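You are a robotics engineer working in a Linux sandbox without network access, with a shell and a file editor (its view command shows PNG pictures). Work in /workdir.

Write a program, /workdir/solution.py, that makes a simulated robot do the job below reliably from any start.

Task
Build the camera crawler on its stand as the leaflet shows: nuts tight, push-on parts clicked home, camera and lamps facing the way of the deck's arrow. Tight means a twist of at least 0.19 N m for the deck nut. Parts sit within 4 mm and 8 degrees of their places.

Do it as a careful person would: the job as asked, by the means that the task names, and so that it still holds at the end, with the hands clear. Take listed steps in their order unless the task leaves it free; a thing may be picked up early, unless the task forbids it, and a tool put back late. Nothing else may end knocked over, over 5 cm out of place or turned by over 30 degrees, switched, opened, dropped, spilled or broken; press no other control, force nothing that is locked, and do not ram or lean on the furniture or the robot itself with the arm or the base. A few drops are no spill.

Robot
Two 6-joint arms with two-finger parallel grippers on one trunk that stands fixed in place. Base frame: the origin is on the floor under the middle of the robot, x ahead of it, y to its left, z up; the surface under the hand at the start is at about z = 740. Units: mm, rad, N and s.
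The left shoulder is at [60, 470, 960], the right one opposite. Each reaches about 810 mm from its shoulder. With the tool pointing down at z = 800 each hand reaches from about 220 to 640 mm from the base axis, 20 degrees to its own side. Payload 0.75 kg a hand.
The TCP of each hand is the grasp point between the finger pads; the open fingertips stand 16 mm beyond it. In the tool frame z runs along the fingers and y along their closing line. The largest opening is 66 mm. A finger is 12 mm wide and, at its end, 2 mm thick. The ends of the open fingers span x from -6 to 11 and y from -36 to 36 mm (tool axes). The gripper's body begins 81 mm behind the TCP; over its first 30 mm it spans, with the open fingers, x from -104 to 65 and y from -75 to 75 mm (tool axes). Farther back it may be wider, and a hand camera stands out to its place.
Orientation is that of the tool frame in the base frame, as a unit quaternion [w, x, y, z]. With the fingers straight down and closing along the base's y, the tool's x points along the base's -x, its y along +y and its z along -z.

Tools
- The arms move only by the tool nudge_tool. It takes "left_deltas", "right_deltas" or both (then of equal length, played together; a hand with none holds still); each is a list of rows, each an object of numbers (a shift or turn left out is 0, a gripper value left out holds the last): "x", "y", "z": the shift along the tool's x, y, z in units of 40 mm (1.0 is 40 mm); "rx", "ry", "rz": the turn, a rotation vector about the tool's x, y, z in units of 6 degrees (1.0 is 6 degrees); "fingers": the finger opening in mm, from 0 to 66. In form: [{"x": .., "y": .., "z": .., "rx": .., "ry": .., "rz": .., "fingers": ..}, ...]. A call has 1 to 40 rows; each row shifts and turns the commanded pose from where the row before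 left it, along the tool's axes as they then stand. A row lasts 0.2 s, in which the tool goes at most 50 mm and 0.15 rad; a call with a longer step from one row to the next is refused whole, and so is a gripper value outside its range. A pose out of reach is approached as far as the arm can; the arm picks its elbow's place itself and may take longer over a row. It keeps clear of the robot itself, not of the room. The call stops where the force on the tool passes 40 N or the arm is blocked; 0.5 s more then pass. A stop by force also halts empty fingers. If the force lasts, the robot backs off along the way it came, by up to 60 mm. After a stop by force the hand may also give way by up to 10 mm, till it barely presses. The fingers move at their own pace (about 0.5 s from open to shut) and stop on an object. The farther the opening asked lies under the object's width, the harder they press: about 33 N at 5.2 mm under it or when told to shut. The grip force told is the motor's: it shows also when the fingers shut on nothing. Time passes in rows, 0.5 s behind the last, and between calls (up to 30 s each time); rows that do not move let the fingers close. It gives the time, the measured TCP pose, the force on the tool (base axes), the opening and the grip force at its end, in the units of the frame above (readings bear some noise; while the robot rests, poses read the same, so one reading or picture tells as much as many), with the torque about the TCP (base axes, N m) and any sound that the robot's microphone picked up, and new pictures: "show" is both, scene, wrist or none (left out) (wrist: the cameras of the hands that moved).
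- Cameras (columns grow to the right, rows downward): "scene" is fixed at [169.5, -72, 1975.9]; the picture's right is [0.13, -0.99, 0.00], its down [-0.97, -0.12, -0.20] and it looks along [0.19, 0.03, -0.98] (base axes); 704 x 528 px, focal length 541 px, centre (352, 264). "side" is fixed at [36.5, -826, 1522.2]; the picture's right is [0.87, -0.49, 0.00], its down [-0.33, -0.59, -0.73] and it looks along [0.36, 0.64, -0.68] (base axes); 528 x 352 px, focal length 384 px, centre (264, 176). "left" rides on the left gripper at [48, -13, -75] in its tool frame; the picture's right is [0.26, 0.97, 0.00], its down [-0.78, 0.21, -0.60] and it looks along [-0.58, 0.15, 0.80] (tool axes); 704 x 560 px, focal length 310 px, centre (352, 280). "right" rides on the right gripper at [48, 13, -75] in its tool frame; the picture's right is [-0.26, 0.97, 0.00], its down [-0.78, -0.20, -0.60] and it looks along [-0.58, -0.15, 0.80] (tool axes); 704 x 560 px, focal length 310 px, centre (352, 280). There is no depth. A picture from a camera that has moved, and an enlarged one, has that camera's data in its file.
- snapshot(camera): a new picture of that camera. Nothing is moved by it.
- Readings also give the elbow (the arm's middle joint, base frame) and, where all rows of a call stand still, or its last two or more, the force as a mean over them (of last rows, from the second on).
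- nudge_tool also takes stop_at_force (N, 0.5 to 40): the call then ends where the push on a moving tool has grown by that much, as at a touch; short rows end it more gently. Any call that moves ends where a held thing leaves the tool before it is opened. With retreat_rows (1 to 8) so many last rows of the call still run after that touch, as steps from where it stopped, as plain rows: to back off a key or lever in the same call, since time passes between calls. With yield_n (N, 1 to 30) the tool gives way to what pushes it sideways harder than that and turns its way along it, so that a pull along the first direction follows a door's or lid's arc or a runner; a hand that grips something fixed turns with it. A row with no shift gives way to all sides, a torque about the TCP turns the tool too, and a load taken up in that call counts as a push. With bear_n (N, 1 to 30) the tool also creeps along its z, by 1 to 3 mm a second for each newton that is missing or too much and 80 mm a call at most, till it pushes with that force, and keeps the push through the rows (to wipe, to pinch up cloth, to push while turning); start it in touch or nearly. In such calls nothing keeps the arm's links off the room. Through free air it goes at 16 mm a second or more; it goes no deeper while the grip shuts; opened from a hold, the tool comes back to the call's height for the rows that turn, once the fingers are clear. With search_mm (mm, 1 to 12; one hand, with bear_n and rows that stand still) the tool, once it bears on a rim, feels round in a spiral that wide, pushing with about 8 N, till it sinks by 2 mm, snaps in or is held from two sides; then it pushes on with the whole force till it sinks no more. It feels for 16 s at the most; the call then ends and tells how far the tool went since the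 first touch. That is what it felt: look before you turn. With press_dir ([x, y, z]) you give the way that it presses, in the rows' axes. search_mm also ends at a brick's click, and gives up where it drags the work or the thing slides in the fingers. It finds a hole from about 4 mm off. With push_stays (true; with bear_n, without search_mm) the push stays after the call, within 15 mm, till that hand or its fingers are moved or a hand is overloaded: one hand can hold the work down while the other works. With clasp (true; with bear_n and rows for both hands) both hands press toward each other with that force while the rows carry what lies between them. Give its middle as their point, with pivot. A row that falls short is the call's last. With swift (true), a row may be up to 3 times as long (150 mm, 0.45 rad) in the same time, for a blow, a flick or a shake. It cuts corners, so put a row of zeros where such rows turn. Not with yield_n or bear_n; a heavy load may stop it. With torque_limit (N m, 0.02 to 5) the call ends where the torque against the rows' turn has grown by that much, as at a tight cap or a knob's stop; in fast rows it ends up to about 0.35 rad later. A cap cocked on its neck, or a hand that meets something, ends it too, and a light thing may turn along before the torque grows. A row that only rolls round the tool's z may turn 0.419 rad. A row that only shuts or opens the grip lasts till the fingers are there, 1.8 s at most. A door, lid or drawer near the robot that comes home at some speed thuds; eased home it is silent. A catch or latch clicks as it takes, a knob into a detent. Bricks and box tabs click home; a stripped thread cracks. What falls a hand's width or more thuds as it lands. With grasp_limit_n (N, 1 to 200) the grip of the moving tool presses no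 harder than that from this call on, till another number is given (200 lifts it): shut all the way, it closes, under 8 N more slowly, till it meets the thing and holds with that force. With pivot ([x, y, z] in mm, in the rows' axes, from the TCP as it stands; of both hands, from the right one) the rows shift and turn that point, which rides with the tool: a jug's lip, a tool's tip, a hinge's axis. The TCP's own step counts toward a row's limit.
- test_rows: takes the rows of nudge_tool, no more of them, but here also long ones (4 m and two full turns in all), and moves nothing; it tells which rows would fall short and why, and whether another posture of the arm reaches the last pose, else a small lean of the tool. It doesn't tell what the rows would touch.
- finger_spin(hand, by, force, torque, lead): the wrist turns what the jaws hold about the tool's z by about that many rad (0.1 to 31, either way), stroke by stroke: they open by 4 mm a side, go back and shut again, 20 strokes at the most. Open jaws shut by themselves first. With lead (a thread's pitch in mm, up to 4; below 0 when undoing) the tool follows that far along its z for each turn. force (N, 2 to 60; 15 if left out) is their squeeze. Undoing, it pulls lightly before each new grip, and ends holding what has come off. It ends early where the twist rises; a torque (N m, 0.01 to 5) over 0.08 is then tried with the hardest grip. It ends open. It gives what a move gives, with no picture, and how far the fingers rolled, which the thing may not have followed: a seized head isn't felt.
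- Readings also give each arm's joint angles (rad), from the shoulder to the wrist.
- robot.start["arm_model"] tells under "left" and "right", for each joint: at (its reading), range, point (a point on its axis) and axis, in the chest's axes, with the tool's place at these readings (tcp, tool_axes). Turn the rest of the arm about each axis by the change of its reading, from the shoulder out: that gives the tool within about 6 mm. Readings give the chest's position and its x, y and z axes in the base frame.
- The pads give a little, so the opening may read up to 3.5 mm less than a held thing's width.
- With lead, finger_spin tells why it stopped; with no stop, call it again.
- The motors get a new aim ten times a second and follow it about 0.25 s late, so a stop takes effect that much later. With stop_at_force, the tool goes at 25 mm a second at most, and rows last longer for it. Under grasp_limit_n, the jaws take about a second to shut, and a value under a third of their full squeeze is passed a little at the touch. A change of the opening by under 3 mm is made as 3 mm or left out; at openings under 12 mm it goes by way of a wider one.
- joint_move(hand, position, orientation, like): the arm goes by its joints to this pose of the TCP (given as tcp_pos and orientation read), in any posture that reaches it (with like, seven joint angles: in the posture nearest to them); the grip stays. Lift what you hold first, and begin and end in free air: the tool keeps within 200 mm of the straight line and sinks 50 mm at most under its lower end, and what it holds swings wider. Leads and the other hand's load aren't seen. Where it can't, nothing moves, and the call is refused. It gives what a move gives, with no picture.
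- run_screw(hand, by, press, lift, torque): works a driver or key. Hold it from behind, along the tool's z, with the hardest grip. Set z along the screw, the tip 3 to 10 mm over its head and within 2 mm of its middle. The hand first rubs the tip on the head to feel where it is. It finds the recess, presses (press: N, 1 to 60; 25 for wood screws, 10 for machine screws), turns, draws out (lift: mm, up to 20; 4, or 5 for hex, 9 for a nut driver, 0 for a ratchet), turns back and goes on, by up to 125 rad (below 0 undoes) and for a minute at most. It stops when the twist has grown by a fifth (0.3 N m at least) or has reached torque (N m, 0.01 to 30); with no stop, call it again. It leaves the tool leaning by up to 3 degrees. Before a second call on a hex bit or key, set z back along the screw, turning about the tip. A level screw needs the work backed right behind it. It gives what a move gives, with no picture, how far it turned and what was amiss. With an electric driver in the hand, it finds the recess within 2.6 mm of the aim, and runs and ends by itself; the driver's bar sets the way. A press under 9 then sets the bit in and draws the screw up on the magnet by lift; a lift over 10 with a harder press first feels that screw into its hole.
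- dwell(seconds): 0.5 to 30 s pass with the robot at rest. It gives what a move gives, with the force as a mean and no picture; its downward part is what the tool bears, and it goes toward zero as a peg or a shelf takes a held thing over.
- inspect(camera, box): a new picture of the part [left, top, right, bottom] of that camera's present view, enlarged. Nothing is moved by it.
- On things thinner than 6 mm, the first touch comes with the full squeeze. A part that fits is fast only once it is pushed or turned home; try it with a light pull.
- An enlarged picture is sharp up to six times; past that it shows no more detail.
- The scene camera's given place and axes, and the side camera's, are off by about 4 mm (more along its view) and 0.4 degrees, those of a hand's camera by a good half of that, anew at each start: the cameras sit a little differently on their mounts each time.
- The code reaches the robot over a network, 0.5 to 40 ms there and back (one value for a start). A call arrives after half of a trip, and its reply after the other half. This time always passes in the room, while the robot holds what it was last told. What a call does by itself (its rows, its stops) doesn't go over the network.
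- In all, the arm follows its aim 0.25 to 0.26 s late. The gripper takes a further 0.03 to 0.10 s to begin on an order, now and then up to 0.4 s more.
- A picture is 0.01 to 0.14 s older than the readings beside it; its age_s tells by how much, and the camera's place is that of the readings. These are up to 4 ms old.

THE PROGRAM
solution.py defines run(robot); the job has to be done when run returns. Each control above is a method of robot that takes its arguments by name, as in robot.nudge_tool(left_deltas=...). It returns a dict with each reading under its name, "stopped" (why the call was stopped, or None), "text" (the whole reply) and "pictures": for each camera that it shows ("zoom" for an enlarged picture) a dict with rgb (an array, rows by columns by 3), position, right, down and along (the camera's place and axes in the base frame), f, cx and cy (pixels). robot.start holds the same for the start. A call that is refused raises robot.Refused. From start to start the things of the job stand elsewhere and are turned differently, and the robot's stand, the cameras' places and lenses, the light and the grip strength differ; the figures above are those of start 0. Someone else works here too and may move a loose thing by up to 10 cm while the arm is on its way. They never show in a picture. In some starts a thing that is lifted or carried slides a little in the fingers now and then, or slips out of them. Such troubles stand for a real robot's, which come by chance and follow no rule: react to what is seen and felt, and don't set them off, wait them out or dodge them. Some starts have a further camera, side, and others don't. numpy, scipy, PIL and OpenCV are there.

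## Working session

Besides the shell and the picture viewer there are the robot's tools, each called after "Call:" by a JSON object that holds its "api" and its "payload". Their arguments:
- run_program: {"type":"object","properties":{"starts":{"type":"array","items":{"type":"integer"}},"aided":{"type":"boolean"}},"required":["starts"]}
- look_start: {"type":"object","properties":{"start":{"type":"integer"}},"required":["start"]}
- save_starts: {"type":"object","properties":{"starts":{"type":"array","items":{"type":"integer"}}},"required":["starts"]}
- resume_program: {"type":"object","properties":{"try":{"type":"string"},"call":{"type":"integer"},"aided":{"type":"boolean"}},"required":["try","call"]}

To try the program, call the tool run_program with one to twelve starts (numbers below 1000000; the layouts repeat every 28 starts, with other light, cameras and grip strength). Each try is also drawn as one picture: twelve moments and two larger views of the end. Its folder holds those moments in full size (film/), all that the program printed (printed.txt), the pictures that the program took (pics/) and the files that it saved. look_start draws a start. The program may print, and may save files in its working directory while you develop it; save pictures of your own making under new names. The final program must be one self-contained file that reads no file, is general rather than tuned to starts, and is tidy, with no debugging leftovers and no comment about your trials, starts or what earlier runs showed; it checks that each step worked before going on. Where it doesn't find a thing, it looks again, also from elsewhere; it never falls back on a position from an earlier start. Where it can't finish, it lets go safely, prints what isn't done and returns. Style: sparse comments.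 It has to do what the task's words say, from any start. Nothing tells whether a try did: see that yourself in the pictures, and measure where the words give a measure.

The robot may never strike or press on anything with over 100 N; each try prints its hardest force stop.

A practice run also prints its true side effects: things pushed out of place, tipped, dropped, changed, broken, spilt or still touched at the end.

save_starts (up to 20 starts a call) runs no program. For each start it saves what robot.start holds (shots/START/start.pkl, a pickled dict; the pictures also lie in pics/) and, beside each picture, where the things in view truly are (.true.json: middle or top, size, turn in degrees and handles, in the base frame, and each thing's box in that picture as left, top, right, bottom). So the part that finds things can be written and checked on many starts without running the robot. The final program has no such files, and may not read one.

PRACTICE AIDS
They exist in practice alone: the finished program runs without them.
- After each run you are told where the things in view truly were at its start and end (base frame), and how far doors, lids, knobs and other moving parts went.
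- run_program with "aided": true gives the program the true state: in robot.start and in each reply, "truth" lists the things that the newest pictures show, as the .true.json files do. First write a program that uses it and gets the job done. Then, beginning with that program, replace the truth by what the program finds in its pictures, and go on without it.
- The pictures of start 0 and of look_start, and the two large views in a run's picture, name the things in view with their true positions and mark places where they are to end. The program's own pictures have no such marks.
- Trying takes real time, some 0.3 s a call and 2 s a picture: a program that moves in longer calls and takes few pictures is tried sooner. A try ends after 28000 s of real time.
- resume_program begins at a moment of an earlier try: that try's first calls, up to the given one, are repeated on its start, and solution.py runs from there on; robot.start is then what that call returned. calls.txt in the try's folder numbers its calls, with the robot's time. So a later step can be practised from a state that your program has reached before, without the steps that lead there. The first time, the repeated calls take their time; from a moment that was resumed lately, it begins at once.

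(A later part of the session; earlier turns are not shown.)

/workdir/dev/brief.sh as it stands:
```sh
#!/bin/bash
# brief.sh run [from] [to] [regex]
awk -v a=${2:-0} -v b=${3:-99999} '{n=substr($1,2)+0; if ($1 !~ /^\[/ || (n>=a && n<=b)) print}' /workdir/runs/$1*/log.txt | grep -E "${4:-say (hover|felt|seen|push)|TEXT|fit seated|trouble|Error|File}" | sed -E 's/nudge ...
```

```bash
cd /workdir/dev; sort -k2 -n /tmp/mem.log | tail -1; cat > tr.sh <<'EOF'
#!/bin/bash
# tr.sh run-dir-prefix : troubles, briefly
for d in /workdir/runs/$1*; do echo "== $(basename $d)"; grep -E "TROUBLE|CHECKPOINT" $d/log.txt | awk '/CHECKPOINT/{n=$3} /TROUBLE/{print $0 " n=" n}' | sed -E "s/TROUBLE (the )?//; s/@ \[.*'([a-z_]+)', '([a-z_]+)'\]/<\1.\2>/; s/; the commanded.*one//; s/stopped in row [0-9]+ \([a-z]+ hand\): //" | cut -c1-110 | tr '\n' ';' | fold -w 2000; echo; done
EOF
chmod +x tr.sh; ./tr.sh 037
```

```text
00:02 2109 6.45
== 037_start1008
[255] wheel unit is not where it was <take.approach>  n=2;[327] wheel unit is askew in the fingers <fit_next.take>  n=3;[363] wheel unit is askew in the fingers <fit_next.take>  n=3;[399] wheel unit is askew in the fingers <fit_next.take>  n=3;[442] wheel unit is askew in the fingers <fit_next.take>  n=3;[475] wheel unit is askew in the fingers <fit_next.take>  n=3;[509] wheel unit is askew in the fingers <fit_next.take>  n=3;[543] wheel unit is askew in the fingers <fit_next.take>  n=3;[974] deck nut can't be got at <take.approach>  n=10;[1001] deck nut can't be got at <take.approach>  n=10;[1230] lamp can't be got at <take.approach>  n=13;[1303] crawler is not where it was <fit_next.insert>  n=13;[1398] lamp can't be got at <take.approach>  n=14;[1424] lamp can't be got at <take.approach>  n=14;[1448] lamp can't be got at <take.approach>  n=14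;[1485] lamp can't be got at <take.approach>  n=14;[1508] lamp can't be got at <take.approach>  n=14;[1530] lamp can't be got at <take.approach>  n=14;[1556] lamp can't be got at <take.approach>  n=14;[1590] lamp can't be got at <take.approach>  n=14;[1616] lamp can't be got at <take.approach>  n=14;
== 037_start1009

== 037_start1010
[70] lamp is not where it was <take.approach>  n=0;[315] left arm was stopped: the force on the tool passed its limit at 40 N (the readings are from after the st;[527] wheel unit can't be got at <take.approach>  n=2;[648] wheel unit is askew in the fingers <fit_next.take>  n=4;[1190] fingers met something <take.pinch>  n=13;[1213] fingers met something <take.pinch>  n=13;[1236] fingers met something <take.pinch>  n=13;[1540] right arm was stopped: the held thing left the tool <follow.send>  n=18;[1569] grip missed <take.pinch>  n=18;[1603] grip missed <take.pinch>  n=18;[1648] grip missed <take.pinch>  n=18;[1675] roll bar can't be got at <take.approach>  n=18;[1723] roll bar is not where it was <take.approach>  n=18;[1749] fingers met something <take.pinch>  n=18;[1809] roll bar is not where it was <take.approach>  n=18;[1848] roll bar is not where it was <take.approach>  n=18;
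== 037_start1011
[278] grip missed <take.pinch>  n=1;[641] crawler is not where it was <fit_next.insert>  n=8;[674] grip missed <take.pinch>  n=8;[693] deck nut is not where it was <take.approach>  n=8;[741] deck nut is not where it was <take.approach>  n=8;[758] deck nut is not where it was <take.approach>  n=8;[775] deck nut is not where it was <take.approach>  n=8;[958] deck nut is not where it was <take.approach>  n=10;[977] deck nut is not where it was <take.approach>  n=10;[998] deck nut is not where it was <take.approach>  n=10;[1045] deck nut is not where it was <take.approach>  n=10;[1062] deck nut is not where it was <take.approach>  n=10;[1079] deck nut is not where it was <take.approach>  n=10;[1096] deck nut is not where it was <take.approach>  n=10;[1123] deck nut is not where it was <take.approach>  n=10;[1183] deck nut is not where it was <take.approach>  n=10;
== 037_start1012
[301] wheel unit is held the wrong way round <insert.check_hold>  n=2;[540] grip missed <take.pinch>  n=7;[670] deck nut is not home <advance.finish>  n=10;[719] neither hand can get there <tighten.handiest>  n=10;[732] neither hand can get there <tighten.handiest>  n=10;[760] neither hand can get there <tighten.handiest>  n=10;[773] neither hand can get there <tighten.handiest>  n=10;[786] neither hand can get there <tighten.handiest>  n=10;[799] neither hand can get there <tighten.handiest>  n=10;[827] neither hand can get there <tighten.handiest>  n=10;[840] neither hand can get there <tighten.handiest>  n=10;
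== 037_start1013
[337] fingers met something <take.pinch>  n=0;[360] fingers met something <take.pinch>  n=0;[525] crawler is not where it was <finish.look_at_seat>  n=3;[572] crawler is not where it was <finish.look_at_seat>  n=3;[596] crawler is not where it was <finish.look_at_seat>  n=3;[620] crawler is not where it was <finish.look_at_seat>  n=3;[644] crawler is not where it was <finish.look_at_seat>  n=3;[668] crawler is not where it was <finish.look_at_seat>  n=3;[692] crawler is not where it was <finish.look_at_seat>  n=3;[716] crawler is not where it was <finish.look_at_seat>  n=3;[740] crawler is not where it was <finish.look_at_seat>  n=3;
== 037_start1014
[121] lamp can't be got at <take.approach>  n=0;[202] fingers met something <drag.pinch>  n=0;[451] fingers met something <take.pinch>  n=4;[476] grip missed <take.pinch>  n=4;[887] neither hand can get there <tighten.handiest>  n=11;[906] neither hand can get there <tighten.handiest>  n=11;[925] neither hand can get there <tighten.handiest>  n=11;[952] neither hand can get there <tighten.handiest>  n=11;[971] neither hand can get there <tighten.handiest>  n=11;[990] neither hand can get there <tighten.handiest>  n=11;[1009] neither hand can get there <tighten.handiest>  n=11;[1036] neither hand can get there <tighten.handiest>  n=11;[1055] neither hand can get there <tighten.handiest>  n=11;
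```

```bash
cd /workdir/dev; ./brief.sh 037_start1013 385 525 "say (hover|felt|seen|push|down|pat)|TEXT|fit (seated|base)|TROUBLE|truth|RELERR" 170
```

```text
[390] fit base stand 0.46 228 [ 1. 2.2 -0.1 -0.1 -0.1 0. ]
[395] fit base stand 0.30 43 [-0.6 0.6 0. -0.1 -0.1 0.1]
[395] RELERR chassis [ 1.2 -1. -0.6] tool [0.1 1.5 0.6] base [-4.4 -3.3 0.1]
[399] hover chassis [-0.1 0.6 12.2 0.3 0.4 -0.1]
[400] down chassis [ 2.7 -2.7 10.1 -0.5 -0.4 0.3]
[401] down chassis [ 2.9 -3.1 10. -0.8 -0.6 0.2]
[402] TEXT : [-2.8, 2.6, -1.0]
[402] felt chassis [ 1. -2.1 8.6 -0.1 -0.4 -1.4]
[403] seen chassis [ 1.3 -1.9 8.9 0.7 -1.6 -1.5]
[409] fit base stand 0.49 216 [ 0.1 0. -0. -0. -0.1 -0. ]
[415] fit base stand 0.00 0 [0. 0. 0. 0. 0. 0.]
[415] RELERR chassis [ 1.2 -0.4 -0.8] tool [0.5 1.2 0.8] base [-4.5 -3.3 0. ]
[419] hover chassis [-1.1 0.7 14.1 0.6 0.3 -0.3]
[420] down chassis [ 0.6 -2.2 10.1 -0.2 -0.2 -0.1]
[421] down chassis [-1.5 0. 4.7 0.2 0.2 -0.2]
[422] down chassis [-0.8 -0.4 1.4 0.1 0.2 0.2]
[423] seen chassis [-0.7 -0.4 1.4 0.3 0.1 0.1]
[429] fit base stand 0.51 183 [-0.8 -0.2 -0.1 -0.1 -0.1 0.2]
[430] fit seated chassis 0.81 777 [ 0. -0.5 -0.2 0.1 0.1 -0.1]
[431] truth [('stand', 394.0, 12.0, -133.0, 0, [740.0, 796.0]), ('chassis', 394.0, 11.0, -133.0, 0, [786.0, 847.0])] model [397.6 15.3 816.6] 48
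[447] fit base chassis 0.77 303 [ 0.3 -2.5 -0.3 -0.1 -0. -0.2]
[451] fit base chassis 0.75 257 [-0.2 0.3 -0.2 0. -0.3 -0. ]
[451] RELERR wheel unit [-0.3 0.1 0.3] tool [-0.3 0.1 -0.3] base [-3.7 -2.1 -0.5]
[455] hover wheel unit [-0. 0.5 18.5 -0.4 -0.3 0.1]
[456] down wheel unit [ 2.1 2.1 16.1 0.4 -0.4 0.1]
[457] down wheel unit [ 2.6 2. 15.7 0.5 -0.5 0.1]
[458] TEXT : [-3.9, -4.5, -16.7] | : SANK
[458] felt wheel unit [-0.5 -1.7 -1. 1.6 -1.6 -0. ]
[459] seen wheel unit [-0.5 -1.7 -1. 1.5 -1.6 0.1]
[466] fit base chassis 0.67 604 [-0.7 -0.2 -0.9 -0.1 -0.1 -0.3]
[467] fit seated wheel unit 0.48 224 [ 0.9 1.3 -1.4 0.2 -1.3 -0.6]
[468] truth [('stand', 394.0, 12.0, -133.0, 0, [740.0, 796.0]), ('chassis', 394.0, 11.0, -133.0, 0, [786.0, 847.0]), ('unit', 370.0, -73.0, 47.0, 0, [772.0, 848.0])] mode
[482] fit base chassis 0.69 651 [ 1.1 -0.1 0.1 -0.1 -0.2 0. ]
[487] fit base chassis 0.69 402 [-0.5 0.2 0.2 0. -0.1 -0.2]
[487] RELERR wheel unit [0.2 0.7 4.5] tool [ 0.9 -0.6 -4.4] base [-3.7 -2. -0.8]
[491] hover wheel unit [-0.6 -0.1 18.7 -0. -0.1 -0. ]
[492] down wheel unit [-1.2 -1.5 13. -0.2 -0. 0.1]
[493] down wheel unit [-0.6 0.7 11. 0.4 -0. 0. ]
[494] down wheel unit [-0. 0.2 7.9 0.2 -0.2 0. ]
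[495] down wheel unit [ 0.3 0.7 6.6 0.4 -0.1 -0.1]
[496] seen wheel unit [ 0.5 0.5 7.1 0.1 -1. -0.3]
[502] fit base chassis 0.65 582 [ 0.3 0. -0.5 -0. -0.1 0. ]
[503] fit seated wheel unit 0.47 239 [ 0.6 1.2 -2.7 1.3 -0.4 0.8]
[504] truth [('stand', 394.0, 12.0, -133.0, 0, [740.0, 796.0]), ('chassis', 394.0, 12.0, -133.0, 0, [786.0, 847.0]), ('unit', 311.0, -17.0, -133.0, 0, [772.0, 848.0])] mo
[508] push 5 7.17 [1. 2. 2.8] 17.80
[509] push 5 6.27 [1.4 2.6 9.9] 17.80
[510] push 9 4.81 [-4.3 -5.4 15.1] 17.80
[511] push 9 3.23 [-3. -2.7 14.2] 17.80
[512] push 9 -0.09 [-3. -6. 13.9] 17.80
[513] pat -5.00
[518] fit base chassis 0.38 385 [-4.2 0.8 0.2 -0. -0. 3.2]
[519] fit seated wheel unit 0.24 224 [-0.7 -0.8 -1.5 1.1 -1.1 1.5]
[521] fit base chassis 0.25 546 [ 5.3 -0.6 0.1 -0. -0. -3.4]
[522] fit seated wheel unit 0.24 227 [-0.9 -1.4 -1.7 1.8 -1. -0.1]
[524] fit base chassis 0.25 525 [-1. 5.4 0.2 0. -0. 3.2]
[525] fit seated wheel unit 0.20 211 [-1.1 -0.4 -1.2 -0.5 -0.7 0.1]
[525] TROUBLE the crawler is not where it was @ ['advance', 'finish', 'look_at_seat'] 
```

```bash
cd /workdir/dev; ./brief.sh 037_start1012 615 719 "say (hover|felt|seen|push|down|pat|roll)|TEXT|fit (seated|held|look)|TROUBLE|truth|RELERR|pinch" 150 | sed -E 's/deck nut/nut/'; grep -E "station|snags|fit look stand" ../runs/037_start101[24]/log.txt | cut -c18-140
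```

```text
[615] down deck [ 0.3 0.9 4.4 0.1 -0.1 0.3]
[616] down deck [ 0.2 1.6 0.9 0.1 -0.1 0. ]
[617] fit held deck 0.60 265 [-0. 0.1 0.1 -0.1 0.1 -0. ]
[617] seen deck [ 0.2 1.6 0.7 0. -0.1 0. ]
[624] fit seated deck 0.51 650 [ 0.2 1.9 -0. 0. 0.1 0. ]
[625] truth [('stand', 406.0, -50.0, -108.0, 0, [740.0, 796.0]), ('chassis', 406.0, -49.0, -108.0, 0, [786.0, 847.0]), ('deck', 405.0, -48.0, -108.0, 
[628] fit look nut 0.76 74 [ 9.1 4.9 1.3 7.2 -15.7 0.7]
[630] fit look nut 0.71 74 [-0.4 -0.9 1.3 -1. -0.6 -0.3]
[638] pinch 22.20 24.60 [-0.2 -0.1 -0.8 0.6 -0. -0.1]
[641] fit held nut 0.35 59 [-3.2 -0.2 1.8 -0.5 0.4 0.2]
[643] fit held nut 0.36 58 [-0.6 -0. 1. -0.2 -0. 0.1]
[647] fit held nut 0.33 58 [-0.2 0.1 0.1 -0.1 -0.3 -0.1]
[648] RELERR nut [-2.8 -4.3 8.3] tool [ 7.1 -0.2 -6.7] base [0.4 0.7 0. ]
[652] hover nut [ 0.3 -0.1 17.3 0.1 0.1 -0.1]
[653] down nut [ 0.2 -1.7 11.3 -0.1 -0. -0.3]
[654] down nut [-0.1 -0.9 8.1 -0.1 0.1 -0.1]
[655] down nut [-0.4 -0.5 5.6 0. 0. -0.2]
[656] fit held nut 0.34 59 [ 0.1 -0. -0.4 -0.3 -0.3 0.1]
[656] seen nut [-0.3 -0.5 6.1 0.4 0. -0.3]
[658] TEXT nudge_tool heard: thud
[663] fit seated nut 0.07 82 [ 0.3 0.3 11.2 -4.1 -10.8 0. ]
[666] fit seated nut 0.05 81 [ 0.3 -0.1 11.1 -4.1 -11.3 0. ]
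[669] fit seated nut 0.07 81 [-0.5 0.4 8.6 3.8 10.3 0. ]
[670] truth [('stand', 406.0, -50.0, -108.0, 0, [740.0, 796.0]), ('chassis', 406.0, -49.0, -108.0, 0, [786.0, 847.0])] model [389. -96.4 846.7] -109
[670] TROUBLE the nut is not home @ ['advance', 'finish'] 
[681] fit look nut 0.68 81 [-1.7 2.7 -0.1 -0.1 0. 0. ]
[690] pinch 23.00 24.60 [-0.6 -0.4 -0. -0. 0.1 -0. ]
[693] fit held nut 0.71 65 [-0.1 -0.2 -0.7 0.1 -0. 0.2]
[695] fit held nut 0.39 64 [-0. -0. 0.2 -0. 0. 0. ]
[696] fit heldfar nut 0.40 64 [-0.1 -0.1 0.2 0.1 -0. 0. ]
[701] fit held nut 0.35 63 [ 0.1 -0. -0.1 -0. 0. 0. ]
[702] RELERR nut [-0.9 -0.7 -0.5] tool [1.2 0.3 0.1] base [0.1 1.2 0.1]
[706] hover nut [-0.2 -0.3 17.1 0.2 0.3 0.1]
[707] down nut [ 1.7 1.1 13.4 0.4 -0.3 -0. ]
[708] down nut [ 2.5 1.5 12.9 0.5 -0.5 -0.2]
[709] TEXT : [-3.7, -6.3, -7.5] | : SANK
[709] felt nut [ 0.2 -2.2 5.5 2.2 -1. 0.2]
[710] fit held nut 0.56 63 [-1.4 -0.2 0.5 0.2 1.5 0.1]
[710] seen nut [ 1.1 -1.1 5.5 0.8 -0.3 0.1]
[718] fit seated nut 0.60 82 [ 1. -0.2 5.4 0.1 0.4 0. ]
[719] truth [('stand', 406.0, -50.0, -108.0, 0, [740.0, 796.0]), ('chassis', 405.0, -51.0, -108.0, 0, [786.0, 847.0]), ('nut', 421.0, -3.0, 35.0, 0, [
[719] TROUBLE neither hand can get there @ ['advance', 'finish', 'tighten', 'handiest'] 
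1012/log.txt:[38] station [399.88 -50.91] -103.65 105.21 105.21
1012/log.txt:[38] say snags [0]
1012/log.txt:[108] fit look stand 0.39 416 [ 0.3  0.1  0.5 -0.2  0.2  0. ] at [520.8  18.9 739.8] 
1012/log.txt:[143] fit look stand 0.37 422 [ 1.1 -0.3  0.  -0.2  0.3 -0.9] at [405.2 -51.1 740. ] 
1014/log.txt:[47] station [402.72 -36.67] -1.29 68.15 68.15
1014/log.txt:[47] say snags [0]
1014/log.txt:[192] fit look stand 0.39 300 [-1.8 -0.3  0.3  0.1  0.1  0.1] at [510.2  55.4 740.5] 
1014/log.txt:[219] fit look stand 0.39 288 [-0.   0.1 -0.2 -0.   0.   0. ] at [510.1  55.4 740.3] 
1014/log.txt:[252] fit look stand 0.41 275 [ 1.3  5.1  0.3 -0.   0.3 -0.2] at [408.8 -39.4 740.3] 
```

```bash
cd /workdir/dev; cat show.py; python3 show.py 037_start1012 look,held 626 710 260 5
```

```text
# show.py run [tags] [from] [to] [size] [cols]: overlay of the logged fits
from lib import *
R=None; src=open('/workdir/dev/dev.py').read(); exec(src[src.index('class Un'):src.index('def trace')])
def fits(run):
    f=open(glob.glob(f'/workdir/runs/{run}*/fits.pkl')[0],'rb'); out=[]
    while True:
        try: d=Un(f).load()
        except EOFError: return out
        d['view']=View(cv2.imdecode(d['jpg'],1),d['f'],*d['centre'],d['T']); out.append(d)
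if __name__=='__main__':
    a=sys.argv[1:]+[None]*6; tags=(a[1] or 'all').split(','); lo,hi=int(a[2] or 0),int(a[3] or 99999); size=int(a[4] or 330); ims=[]
    for d in fits(a[0]):
        if ('all' in tags or d['tag'] in tags) and lo<=d['n']<=hi and d['view'].size[0]>8:
            ims.append(draw(d['view'],d['kind'].shape,d['found'].T,d['others'],pad=40,size=size,text=f"{d['n']} {d['tag']} {d['found'].score:.2f} {d['found'].count:.0f}"))
    print(len(ims)); save(tile(ims[:40],int(a[5] or 1500//size)))
11
```

View /workdir/pics/m.png

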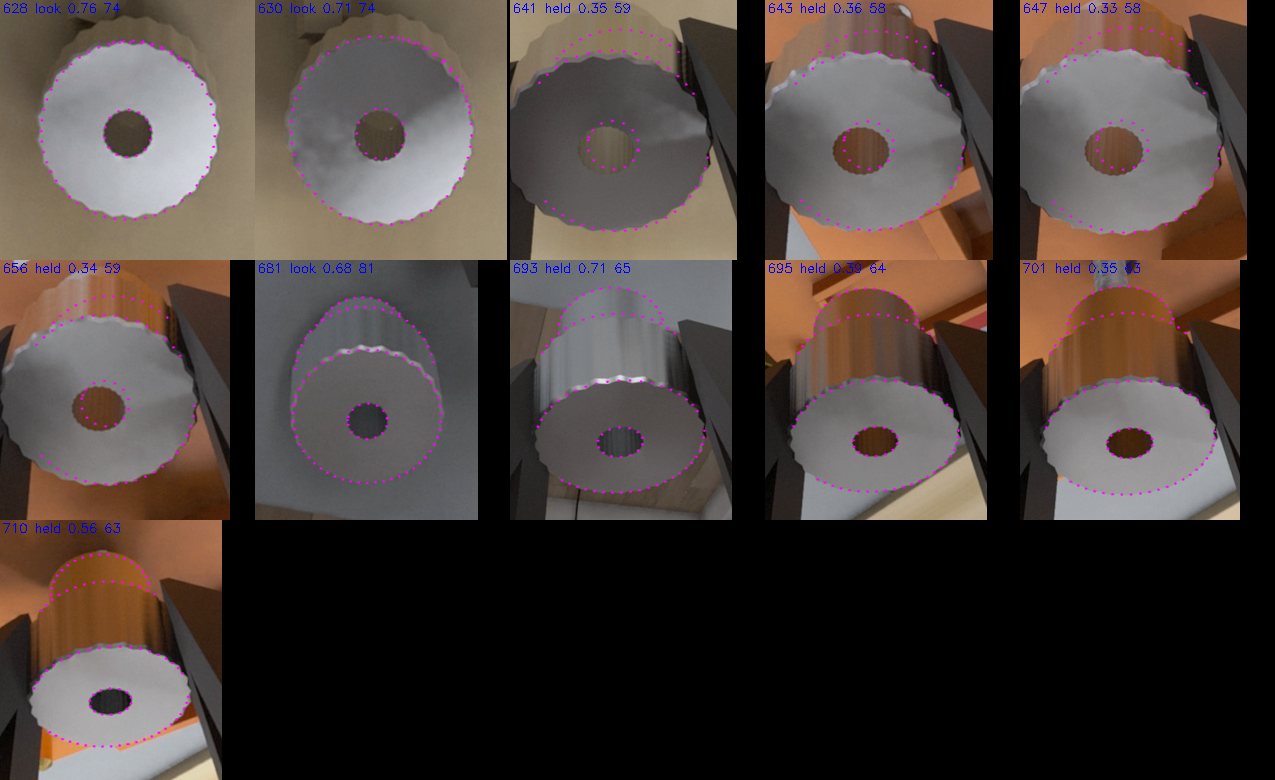

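```bash
cd /workdir/dev; wc -l p*.py; cat p8_job.py
```

```text
   222 p1_geom.py
   291 p2_vision.py
    54 p3_kin.py
   184 p4_parts.py
   274 p5_arm.py
   344 p6_find.py
   522 p7_plan.py
   817 p8_job.py
   142 pm.py
  2850 total


# ---------------------------------------------------------------- the job

TIGHT = 0.27
PATIENCE = 8
MOST_GIVE = np.array([0.125, 0.04, 0.06, 0.1, 0.06, 0.05])
PECKS = [r * np.array([np.cos(a), np.sin(a)]) for r, n in ((1.7, 6), (3.2, 8)) for a in np.arange(n) * 2 * np.pi / n]
CUBE = np.array(list(itertools.product(BOTH, repeat=3)), float)


def parked(side):
    p = np.array([70, 210.0 * SIDES[side], 1050])
    out = p - shoulder(side)
    return frame(p, rot(EZ * np.arctan2(out[1], out[0])) @ rot(EY * np.pi))


def levelled(T, height=0.0):
    return frame((*T[:2, 3], TABLE + height)) @ turn(EZ, heading(T))


def viewpoints(arm, terrain, point, distances):
    """Tool poses with the point in good view of the hand's camera, and their costs."""
    out = point - shoulder(arm.side)
    poses = np.array([frame(point, rot(EZ * np.arctan2(out[1], out[0]))) @ turn(EY, 180 - tilt) @ turn(EX, lean) @ S
                      @ shift(0.24 * d - 48, 0, 75 - 0.97 * d)
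                      for tilt in range(-15, 76, 15) for lean in (-20, 0, 20) for S in spins(45) for d in distances])
    room = terrain.room(spread_out(poses, np.vstack([finger_points(WIDEST)[::4], BODY])), 18)
    costs = np.where(room > 25, strain(arm, poses), np.inf)
    return poses[np.isfinite(costs)], costs[np.isfinite(costs)]


def pinched(hand, T, mm, degrees):
    """Information on a held thing's pose T, known so well about the pads in the hand's axes."""
    A = np.kron(np.eye(2), hand[:3, :3].T) @ np.block([[np.eye(3), -skew(apply(hand, PAD) - T[:3, 3])], [np.zeros((3, 3)), np.eye(3)]])
    return A.T @ spread(mm, degrees) @ A


class Eyes(Bench):
    """Keeps the bench's picture of the table up to date."""

    def __init__(self, robot):
        super().__init__([Arm(robot, side) for side in SIDES])
        self.robot, self.scene_error, self.ghosts = robot, np.eye(4), []

    def park(self, arm):
        if arm.miss(parked(arm.side)) > 40:
            arm.follow(clear_path(arm, Terrain(self.things(arm.load)), parked(arm.side), arm.opening))

    def travel(self, arm, T, opening=None):
        for other in self.arms:
            if other is not arm:
                self.park(other)
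        arm.anchor()
        arm.follow(clear_path(arm, Terrain(self.things(arm.load)), T, opening or 0), opening=opening)
        arm.sag = arm.bias

    def enlarged(self, camera, whole, zoom):
        """The camera's view of the table, put together from enlarged pictures."""
        uv = whole.pixels(np.array([(x, y, TABLE) for x, y in grid(range(240, 801, 20), range(-620, 861, 20))]))
        uv, size, tiles = uv[((uv > 0) & (uv < whole.size)).all(1)], whole.size / zoom, []
        lo, hi = uv.min(0), np.maximum(uv.max(0), uv.min(0) + size)
        for corner in grid(*(np.linspace(a, b - s, int(np.ceil((b - a) / s))) for a, b, s in zip(lo, hi, size))):
            corner = np.minimum(corner, whole.size - size)
            if ((uv > corner) & (uv < corner + size)).all(1).sum() > 10:
                box = [float(x) for x in np.r_[corner, corner + size]]
                tiles.append(View.of(self.robot.inspect(camera=camera, box=box)["pictures"]["zoom"]))
        view = mosaic(whole, tiles)
        view.hidden = whole.hidden
        return view

    def overview(self):
        for arm in self.arms:
            self.park(arm)
        picture = self.robot.snapshot(camera="scene")["pictures"]["scene"]
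        view = self.enlarged("scene", View.of(picture, white_balance(View.of(picture))), 3)
        view.T = view.T @ self.scene_error
        return view

    def close_views(self):
        """Views from the hands, down on the places where things were last missed and then on the rest of the table."""
        for point in self.ghosts[:-3:-1] + [np.array([x, y, TABLE]) for y in (-150, 150, -450, 450, 700) for x in (380, 600)]:
            choices = []
            for arm in self.arms:
                poses, costs = viewpoints(arm, Terrain(self.things()), point, (260, 320))
                costs = costs - 12 * unit((poses @ arm.mount)[:, :3, 3] - point)[:, 2] + 5 * (poses @ arm.mount)[:, 2, 2]
                choices += [(cost, arm, pose) for cost, pose in zip(costs, poses)]
            if choices:
                _, arm, pose = min(choices, key=lambda c: c[0])
                self.travel(arm, pose, WIDEST)
                yield self.enlarged(arm.side, arm.picture(), 2)

    def around(self, view, thing):
        near = [t for t in self.things(thing) if t.kind not in FIXTURES
                and norm(t.middle - thing.middle) < t.shape.reach + thing.shape.reach + 80]
        return [(t.shape, t.T) for t in near] + view.hidden

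    def stays(self, view, thing):
        found = seek(view, thing.shape, thing.T, spread(3, 2), self.around(view, thing), 4)
        trace("fit", "stays", view, thing, found)  #D
        return found.score > {NUT: 0.5, STAND: 0.3}.get(thing.kind, 0.35) and norm(gap(found.T, thing.T) * (1, 1, 1, 40, 40, 40)) < 6

    def search(self, view, ghosts=()):
        """Look in the view for all that is missing."""
        finder = Finder(view, self.things(), ghosts)
        for again in (False, True):
            for kind in KINDS:
                for thing in finder.find(kind, self.missing(kind)) if self.missing(kind) > 0 else ():
                    thing.vote(view, self.around(view, thing), self.terrain_of_fixtures())
                    self.loose.append(thing)
            if again or not self.seats:
                break
            finder.reopen()
        trace("survey", view, self)  #D
        return finder

    def follow_crawler(self, view):
        """Find the crawler again, if it was moved."""
        base = [s for s in self.seats if s.filled and s.kind in (CHASSIS, DECK)][-1]
        if not self.stays(view, base):
            riders = [t for t in self.things(base) if t.on_stand is not None]

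            def tried(T, turns):
                others = [(t.shape, T @ inv(base.T) @ t.T) for t in riders]
                return seek(view.shrunk(2), base.shape, T, spread((30, 30, 0.3), (0.2, 0.2, 15)), others, 22, turns)

            rough = max((tried(shift(x, y) @ base.T, (0, -10, 10)) for x, y in grid(*[range(-90, 91, 30)] * 2)), key=lambda f: f.score)
            found = tried(rough.T, (0,))
            trace("fit", "crawler", view, base, found)  #D
            if found.score > 0.35 and found.score > 1.2 * tried(base.T, (0,)).score:
                self.move_crawler(found.T @ inv(base.on_stand))

    def survey(self):
        """Find with the scene camera whatever is not where it was; gives its view."""
        view, building = self.overview(), any(s.filled for s in self.seats)
        if building:
            self.follow_crawler(view)
        self.loose = [t for t in self.loose if t.kind in FIXTURES or t.kind is STAND and building or self.stays(view, t)]
        if self.missing(STAND):
            self.station, self.seats, self.tow = None, [], None
        finder = self.search(view, self.ghosts[-4:])
        if self.ground is None:
            self.ground = finder.ground()
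        return view

    def look_about(self, kinds):
        """Look from the hands for things of these kinds, as long as any are missing."""
        views = self.close_views()
        while any(map(self.missing, kinds)) and (view := next(views, None)):
            self.search(view)

    def calibrate(self, scene):
        """Look at the large things from many sides and work out how the arms and cameras truly stand."""
        big = [t for t in self.loose if t.kind in (STAND, RACK, BOARD, CHASSIS, DECK)]
        flat = [t for t in big if t.kind in (STAND, RACK, BOARD)]
        prior, eye = spread(25, 6), scene.T

        def sight(arm, view, thing, mm):
            view.T = arm.camera(view.joints) if arm else eye
            view.hidden = [(finger_shape(WIDEST), view.T @ inv(arm.mount))] if arm else []
            small = view.shrunk(thing.shape.reach / 200 / view.grain(thing.middle))
            found = seek(small, thing.shape, thing.T, prior, self.around(view, thing), mm, *[(-5, 0, 5), (-15, 0, 15)] * (mm > 20))
            trace("fit", "calib", view, thing, found)  #D
            return [sighting(arm, view, thing, found, prior)] if found.score > 0.3 and found.count > 60 else []

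        overhead, sightings, shots = [s for t in big for s in sight(None, scene, t, 4)], [], []
        for arm in self.arms:
            own = sorted((t for t in big if t.kind is not STAND), key=lambda t: -SIDES[arm.side] * t.middle[1])
            own = [t for t in own if t.kind is not BOARD and (t.kind is RACK) == (arm.side == "right")] or own[:1]
            taken, views = [], []
            for target in [self.stand, own[0], own[-1], self.stand, own[0], own[-1], self.stand]:
                for distances in ((220, 280), (340, 400), (480, 560)):
                    poses, costs = viewpoints(arm, Terrain(self.things()), target.middle, np.add(distances, target.shape.reach - 100))
                    if len(poses) > 12:
                        break
                if len(poses):
                    q = inverse(arm.side, poses) * (1, 1, 1, 1, 1, 0.5)
                    i = np.argmax(np.min([np.linalg.norm(q - p, axis=1) for p in taken] or [0 * costs], 0) - 0.5 * costs)
                    taken.append(q[i])
                    self.travel(arm, poses[i], WIDEST)
                    views.append(arm.picture())
            gains = [g for g in map(white_balance, views) if (g != 1).any()]
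            arm.gains = np.median(gains, axis=0) if gains else arm.gains
            views = [view.tinted(arm.gains) for view in views]
            arm.find_fingers(views)
            for n, view in enumerate(views):
                seen = [t for t in big if view.shows(t.middle, 40) and view.grain(t.middle) < 2]
                shots += [(arm, view, t) for t in seen]
                sightings += [s for t in seen for s in sight(arm, view, t, 40 if n < 3 else 15)]
                if n in (2, len(views) - 1):
                    calibrate(self.arms, overhead + sightings, flat)
        sightings = [s for shot in shots for s in sight(*shot, 5)]
        for arm in self.arms:
            if sum(s.arm is arm for s in sightings) < 4:
                raise Trouble(f"the {arm.side} hand's camera could not be calibrated")
        self.scene_error = calibrate(self.arms, overhead + sightings, flat)
        for thing in self.loose:
            if thing not in big:
                T = eye @ self.scene_error @ inv(eye) @ thing.T
                thing.T = next(S for S in (settled(thing.kind, T, self.terrain_of_fixtures(), eye[:3, 3]), T) if S is not None)

    def picture(self, arm, thing, mm):
        if arm.load:
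            arm.load.T = arm.pose @ arm.hold
        return arm.picture((apply(thing.T, thing.shape.corners.reshape(-1, 1, 3)) + CUBE * mm).reshape(-1, 3))

    def look(self, arm, thing, mm=12):
        """Measure a loose thing with the hand's camera; tells whether it is there."""
        view = self.picture(arm, thing, mm + 4)
        others, terrain = self.around(view, thing), self.terrain_of_fixtures()
        found = fit_lying(view, thing.kind, thing.T, terrain, others, mm)
        trace("fit", "look", view, thing, found)  #D
        if found.score < (0.22 if thing.kind is STAND else 0.3) or found.count < 15:
            return False
        thing.T = found.T
        thing.vote(view, others, terrain)
        return True

    def make_sure(self, arm, thing):
        """Look from other sides until it is plain where the thing's label or lens is."""
        for _ in range(2):
            if thing.sure:
                break
            poses, costs = viewpoints(arm, Terrain(self.things()), thing.middle, (170, 230, 300))
            if not len(poses):
                break
            sights = unit((poses @ arm.mount)[:, :3, 3] - thing.middle)
            rivals = np.array(lookalikes(thing.kind, thing.T))[np.argsort(-thing.votes)[:2]]
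            facing = np.minimum(sights @ (rivals[:, :3, :3] @ MARKS[thing.kind].normal).T, 0.55).max(1)
            if facing.max() < 0.2:
                break
            self.travel(arm, poses[np.argmax(facing - 0.03 * costs)], WIDEST)
            self.look(arm, thing, 6)

    def look_in_hand(self, arm, mm, pivots=(0,)):
        """Measure how the thing sits in the fingers; if it looks amiss, search farther."""
        thing = arm.load
        view = self.picture(arm, thing, mm + 4 + max(pivots) * DEG * thing.shape.reach)
        T, others = view.hand @ arm.hold, self.around(view, thing)

        def search(mm, pivots):
            degrees = {NUT: 1.5, ANTENNA: 2 * mm, BAR: 2 * mm}.get(thing.kind, (1.2, 2 * mm, 1.2))
            prior = pinched(view.hand, T, (mm, 0.4, mm), degrees)
            fits = [(seek(view, thing.shape, view.hand @ frame(PAD) @ turn(EY, a) @ frame(-PAD) @ arm.hold, prior, others, mm), a)
                    for a in ((0,) if thing.kind is NUT else pivots)]
            return max(fits, key=lambda f: f[0].score * (1 - 0.003 * abs(f[1])))[0]

        found = search(mm, pivots)
        trace("fit", "held", view, thing, found, gap(arm.hold, inv(view.hand) @ found.T))  #D
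        if found.score < 0.7 * arm.plainness:
            view = self.picture(arm, thing, 12 + 0.4 * thing.shape.reach)
            far = search(9, (0, -10, 10, -22, 22))
            trace("fit", "heldfar", view, thing, far, gap(arm.hold, inv(view.hand) @ far.T))  #D
            found = far if far.score > 1.2 * found.score else found
        if found.score > 0.25:
            thing.T, arm.plainness = found.T, found.score
            thing.vote(view, others)
            arm.hold = inv(view.hand) @ thing.T

    def look_at_crawler(self, arm, base, mm):
        """Measure the crawler by this part of it; tells whether that shows where it should be, or near there."""
        view = self.picture(arm, base, 15)
        view = view.shrunk(0.25 / view.grain(base.middle))
        others = self.around(view, self.stand if base is self.station else base)
        on_stand = np.eye(4) if base.on_stand is None else base.on_stand
        level, least = levelled(base.T, on_stand[2, 3]), {STAND: 0.28, CHASSIS: 0.48, DECK: 0.4}[base.kind]
        found = seek(view, base.shape, level, spread((mm, mm, 0.4), (0.2, 0.2, mm / 2)), others, mm)
        if found.count > 100 and found.score < least + 0.08:
            far = seek(view, base.shape, level, spread((15, 15, 0.4), (0.2, 0.2, 8)), others, 15, (0, -3, 3, -6, 6))
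            found = far if far.score > 1.1 * found.score else found
        trace("fit", "base", view, base, found, gap(level, found.T))  #D
        if found.score > least and found.count > 60:
            self.move_crawler(found.T @ inv(on_stand))
        return found.score > least and found.count > 60

    def shown(self, arm, tool, thing):
< truncated lines 288-509 >
...  start=frame(pin) @ turn(EZ, a) @ frame(-pin) @ stand.T) for a in (0, -4, 4, -8, 8)), key=lambda f: f.score)
            trace("fit", "tow", view, stand, found)  #D
            if found.score > 0.25:
                stand.T = levelled(found.T)

    def set_up(self):
        view = self.survey()
        if self.missing(STAND) or self.missing(RACK) + self.missing(BOARD) > 1:
            raise Trouble("the stand and the kit can't be found")
        self.calibrate(view)
        self.calibrated = True

    def put_aside(self, part, seats, away_from=None):
        """Lay the part ready for one of the seats; tells whether there was a way."""
        for _ in range(7):
            if self.way_aside(part, seats, away_from) is None:
                break
            route = self.take(part, lambda: self.way_aside(part, seats, away_from))
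            self.lay(route.pick.arm, route.put.part)
            trace("checkpoint", self)  #D
            if route.relays <= 1:
                return True
        return False

    def unblock(self, part):
        return any([self.put_aside(t, self.empty_seats(t.kind), part) for t in self.blockers(part)])

    def lay_out(self):
        """Lay the misplaced parts ready; one that can't be got at may come free when the others are moved."""
        waiting = [(part, seat) for part, seat in self.misplaced() if not self.put_aside(part, [seat])]
        for part, seat in waiting:
            if not self.tow or self.in_the_way(part, 0):
                self.unblock(part)
            self.put_aside(part, [seat])

    def place_stand(self):
        if self.station is None:
            self.look_about(KINDS[3:])
            self.choose_station()
            self.laid_out = False
        elif not self.laid_out:
            self.lay_out()
            self.laid_out = True
        else:
            self.drag()
            self.laid_out = bool(self.tow)

    def insert(self, arm, seat, twin):
        """Put the held part on its seat, as far as it goes in the fingers, and let go."""
        def goal(height, aside=(0, 0)):
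            return seat.T @ shift(*aside, height) @ twin @ inv(arm.hold)

        def place():
            return (inv(seat.T) @ arm.pose @ arm.hold)[:3, 3] - twin[:3, 3]

        def sink(aside):
            """Go down till the part stops; tells whether it has gone in."""
            while (level := place()[2]) > floor + 2:
                arm.line(goal(max(min(level - step, seat.depth - step + 1), floor - 1), aside), free=False)
                tell("down")  #D
                if level - place()[2] < step / 3:
                    break
            return place()[2] < max(floor + 2, seat.depth - 4.5)

        def peck(aside):
            arm.line(goal(place()[2] + 3, aside), free=False)
            return sink(aside)

        def tell(what):  #D
            trace("say", what, seat.kind.name, mmdeg(gap(seat.T @ twin, arm.pose @ arm.hold)), "F", arm.force, "w", arm.width, f"t {R.clock:.0f}")  #D

        floor, step = min(HELD_ABOVE.get(seat.kind, 0), seat.depth - 5.5), 3 if seat.kind is BUMPER else 4.5
        arm.snapped, self.target = False, seat
        for aside in ((0, 0), (0, 0), (2, 0), (-2, 0), (0, 2), (0, -2)):
            for pose in self.peeks(arm, seat.base, self.over(arm, goal(seat.depth + 10), 25, round(arm.width))):
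                self.travel(arm, pose)
                self.check_hold(arm, 4)
                if self.look_at_crawler(arm, seat.base, 6):
                    break
            else:
                raise Trouble("the crawler is not where it was")
            self.travel(arm, raised(arm, goal(seat.depth + 10), 25))
            arm.reach(goal(seat.depth + 8), 1.0, 2)
            self.check_hold(arm, 2)
            self.look_at_crawler(arm, seat.base, 2)
            trace("relative", arm.load, seat)  #D
            arm.reach(goal(seat.depth + 3.5, aside), 0.5, 4, (arm.hold @ inv(twin))[:3, 3])
            trace("hover", self, seat, twin)  #D
            tell("hover")  #D
            if not sink(aside):
                if seat.kind in (BUMPER, BAR):
                    any(peck(aside + off) for off in PECKS)
                else:
                    arm.feel(12, 4)
                    tell("felt")  #D
            self.look_in_hand(arm, 3, (0, -7, 7, -15, 15))
            tell("seen")  #D
            inside = place()[2] < max(floor + 2.5, seat.depth - 5) and norm(place()[:2]) < 4.5
            if inside and seat.push_on and not arm.snapped:
                arm.press(25, arm.hold[:3, 3], apply(goal(-5), arm.hold[:3, 3])[2])
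                inside = place()[2] < 4
            if inside or arm.snapped:
                break
            self.back_out(arm, seat.depth + 12 - place()[2])
        else:
            raise Trouble(f"the {seat.kind.name} does not go on")
        part = arm.load
        self.let_go(arm)
        self.loose.remove(part)
        seat.filled, seat.fast, self.target = True, arm.snapped, None

    def back_out(self, arm, height):
        arm.line(shift(z=height) @ arm.pose)
        arm.line(raised(arm, arm.pose, 20))

    def handiest(self, tools, opening):
        """The arm and the one of these tool poses that suit each other best."""
        terrain, options = Terrain(self.things()), []
        for arm in self.arms:
            costs = strain(arm, tools, 30) + (arm.miss(parked(arm.side)) < 40)
            options += [(cost + crowding(terrain, tool, opening), arm, tool) for cost, tool in zip(costs, tools) if np.isfinite(cost)]
        cost, arm, tool = min(options, key=lambda o: o[0], default=(np.inf, None, None))
        if not np.isfinite(cost):
            raise Trouble("neither hand can get there")
        return arm, tool

    def pat(self, seat, off):
        """Press the part down with the fingertips; off is its pose over the seat. Tells whether they got down to its top's place."""
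        opening, poses = PRESSES[seat.kind]
        top = apply(poses[0], TIP)
        lift = max(apply(seat.T @ off, seat.shape.skin)[:, 2].max() - apply(seat.T, seat.shape.skin)[:, 2].max(), 0) + 8
        arm, tool = self.handiest(shift(z=lift) @ (seat.T @ seat.kind.twins[:24 if seat.kind in (NUT, ANTENNA) else 1, None] @ poses).reshape(-1, 4, 4), opening)
        self.travel(arm, raised(arm, tool, 25), opening)
        arm.reach(tool, 1.0, 3, TIP)
        arm.snapped = False
        arm.press(25 if seat.push_on else 5 if seat.kind is BUMPER else 9, TIP, apply(seat.T, top)[2] - 5)
        over = apply(inv(seat.T) @ arm.pose, TIP)[2] - top[2]
        trace("say", "pat", over)  #D
        self.withdraw(arm)
        seat.fast = seat.fast or arm.snapped
        return abs(over) < 2.5

    def tighten(self, seat):
        """Screw the nut down stroke by stroke, till its twist has grown enough."""
        tools = shift(z=6) @ seat.T @ np.array(spins(90)) @ shift(z=18 + PAD[2]) @ turn(EY, 180)
        arm, tool = self.handiest(shift(z=25) @ tools, 34)
        centre, drags = tool[:3, 3] - 25 * EZ, []
        self.travel(arm, tool, 34)
        try:
            for stroke in range(12):
                start = arm.solve(frame(centre - min(0.86 * stroke, 6) * EZ, tool[:3, :3]))
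                start[5] = -2.75
                arm.follow([np.r_[arm.q[:5], start[5]]])
                arm.reach(forward(arm.side, start), 0.7, 3, PAD * EZ)
                arm.grip(0)
                if not 20 < arm.width < 27:
                    raise Trouble("the nut is not between the fingers")
                places, near = [arm.pose[:3, 3]], False
                while arm.q[5] < 2.65:
                    twist = arm.roll(0.05 if near else min(1.38, 2.75 - arm.q[5]), torque_limit=0.4 if near else 0.12)
                    rise = twist - np.median(drags or [min(twist, 0.15)])
                    trace("say", "roll", arm.q[5], twist, rise, arm.width, gap(forward(arm.side, start), arm.pose)[:3], arm.reply["stopped"] is not None)  #D
                    if rise > TIGHT:
                        seat.fast = True
                        return
                    near = rise > 0.08 or bool(arm.reply["stopped"])
                    if not near:
                        drags.append(twist)
                        places.append(arm.pose[:3, 3])
                if len(places) == 5:
                    centre[:2] = np.mean(places, 0)[:2]
                arm.follow([arm.q], free=False)
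                arm.grip(34)
        finally:
            arm.follow([arm.q], free=False)
            arm.grip(34)
            self.withdraw(arm)

    def finish(self, seat):
        """See that the part on this seat is home and fast; else it is loose again."""
        off, sights, down = None, [], 0
        for attempt in range(4):
            if not seat.fast:
                off = self.look_at_seat(seat, sights)
            trace("truth", seat)  #D
            home = off is not None and abs(off[2, 3]) < (6 if down else 2.5) and angle(off[:3, 2], EZ) < 4.5 and norm(off[:2, 3]) < 3.5
            if seat.fast or home and seat.kind is not NUT and down >= 3 * seat.push_on:
                seat.done = True
                return
            if off is None or attempt == 3:
                break
            if seat.kind is NUT and off[2, 3] < 9:
                self.tighten(seat)
            else:
                down += self.pat(seat, off)
            trace("checkpoint", self)  #D
        seat.filled = False
        if off is None:
            self.ghosts.append(seat.middle + 100 * EZ)
        else:
            self.loose.append(Thing(seat.kind, seat.T @ off))
        raise Trouble(f"the {seat.kind.name} is not home")

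    def fit_next(self, kind):
        self.look_about([kind])
        pairs = self.pairs(kind, self.things())
        if not pairs:
            raise Missing(f"a {kind.name} can't be found")
        part, seat, route = min(pairs, key=lambda pair: not self.in_the_way(pair[0], 0))
        if cost_of(route) > RELAY and self.unblock(part):
            return
        route = self.take(part, lambda: self.routes([part], [seat], self.things())[0][0])
        if route.relays:
            self.lay(route.pick.arm, route.put.part)
        else:
            self.insert(route.pick.arm, seat, inv(seat.entry) @ route.put.part)

    def advance(self):
        """Do the next thing that is due."""
        if not self.calibrated:
            return self.set_up()
        if self.station is None or self.tow or not self.laid_out:
            return self.place_stand()
        seat = next(s for s in self.seats if not s.done)
        waiting = [s for s in self.seats if s.filled and not s.done]
        strays = [t for t in self.parts if t.kind is not seat.kind and self.in_the_way(t, 0)]
        if waiting:
            self.finish(waiting[0])
        elif not strays or not self.put_aside(strays[0], self.empty_seats(strays[0].kind)):
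            self.fit_next(seat.kind)

    def place_for(self, arm):
        """Where the held thing can be laid down as it is held; best where it came from."""
        thing, terrain = arm.load, Terrain(self.things(arm.load))
        places = free_places(self.arms, thing.kind, Terrain(self.things(thing) + self.seats), self.ground)
        back = [] if self.in_the_way(Thing(thing.kind, arm.pick.part), 0) else lookalikes(thing.kind, arm.pick.part)
        parts = np.concatenate([np.reshape(back, (-1, 4, 4)), (np.reshape(places, (-1, 1, 4, 4)) @ thing.kind.twins).reshape(-1, 4, 4)])
        tools = parts @ inv(arm.hold)
        costs = strain(arm, tools, 30) + 3 * (np.arange(len(parts)) >= len(back))
        for i in np.argsort(costs)[:np.isfinite(costs).sum()]:
            if crowding(terrain, tools[i], arm.width + 8) < 4:
                return parts[i]
        T = arm.pick.tool @ arm.hold
        return shift(z=-terrain.room(apply(T, thing.shape.skin))) @ T

    def empty_hands(self):
        """Put down what is held and get the hands clear."""
        for arm in self.arms:
            if arm.load and not arm.holding:
                self.loose.remove(arm.load)
                arm.load.T, thing, arm.load = arm.pose @ arm.hold, arm.load, None
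                if self.target and norm((thing.middle - self.target.middle)[:2]) < 20:
                    self.target.filled = True
            if arm.load:
                arm.line(raised(arm, arm.pose, 30))
                self.look_in_hand(arm, 6)
                self.lay(arm, self.place_for(arm))
            elif arm.miss(parked(arm.side)) > 40:
                arm.grip(min(arm.width + 8, WIDEST))
                self.withdraw(arm)
        self.target = None

    def doubt(self):
        """Have the parts that merely lie on their seats, and aren't covered, looked at again."""
        covered = any(s.filled and s.kind is DECK for s in self.seats)
        for seat in self.seats:
            if seat.kind in (BUMPER, BAR) or seat.kind in (WHEEL, BATTERY) and not covered:
                seat.done = False

    def build(self):
        failures, most, troubled, checked = 0, 0, False, False
        for _ in range(160):
            done = sum(s.done for s in self.seats)
            if done > most:
                failures, most = 0, done
            if self.seats and done == len(self.seats):
                if checked:
                    return
                checked = True
                self.doubt()
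            try:
                if troubled:
                    self.empty_hands()
                    self.survey()
                troubled = False
                self.advance()
                trace("checkpoint", self)  #D
            except (Trouble, ValueError, self.robot.Refused) as trouble:
                trace("trouble", trouble)  #D
                failures, troubled = failures + (3 if isinstance(trouble, Missing) else 1), True
                if failures > PATIENCE:
                    raise
                if self.last_hold:
                    self.shunned[self.last_hold[0]][self.last_hold[1]] += 2
                if failures % 4 == 3:
                    self.doubt()
        raise Trouble("it takes too many steps")

    def stand_down(self):
        """Put down what is held, or else let go of it where it is, and park the arms."""
        with suppress(Trouble, ValueError, self.robot.Refused):
            self.empty_hands()
        for arm in self.arms:
            with suppress(Trouble, ValueError, self.robot.Refused):
                if arm.load:
                    arm.line(shift(z=-Terrain(self.things(arm.load)).room(apply(arm.pose @ arm.hold, arm.load.shape.skin))) @ arm.pose)
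                    self.let_go(arm)
                self.park(arm)


def run(robot):
    job = Job(robot)
    try:
        job.build()
    except (Trouble, ValueError, robot.Refused) as trouble:
        print(f"Stopped: {trouble}.")
    finally:
        job.stand_down()
        undone = [seat.kind.name for seat in job.seats if not seat.done] if job.seats else ["everything"]
        print(f"Not done: {', '.join(undone)}." if undone else "The crawler is built.")
```

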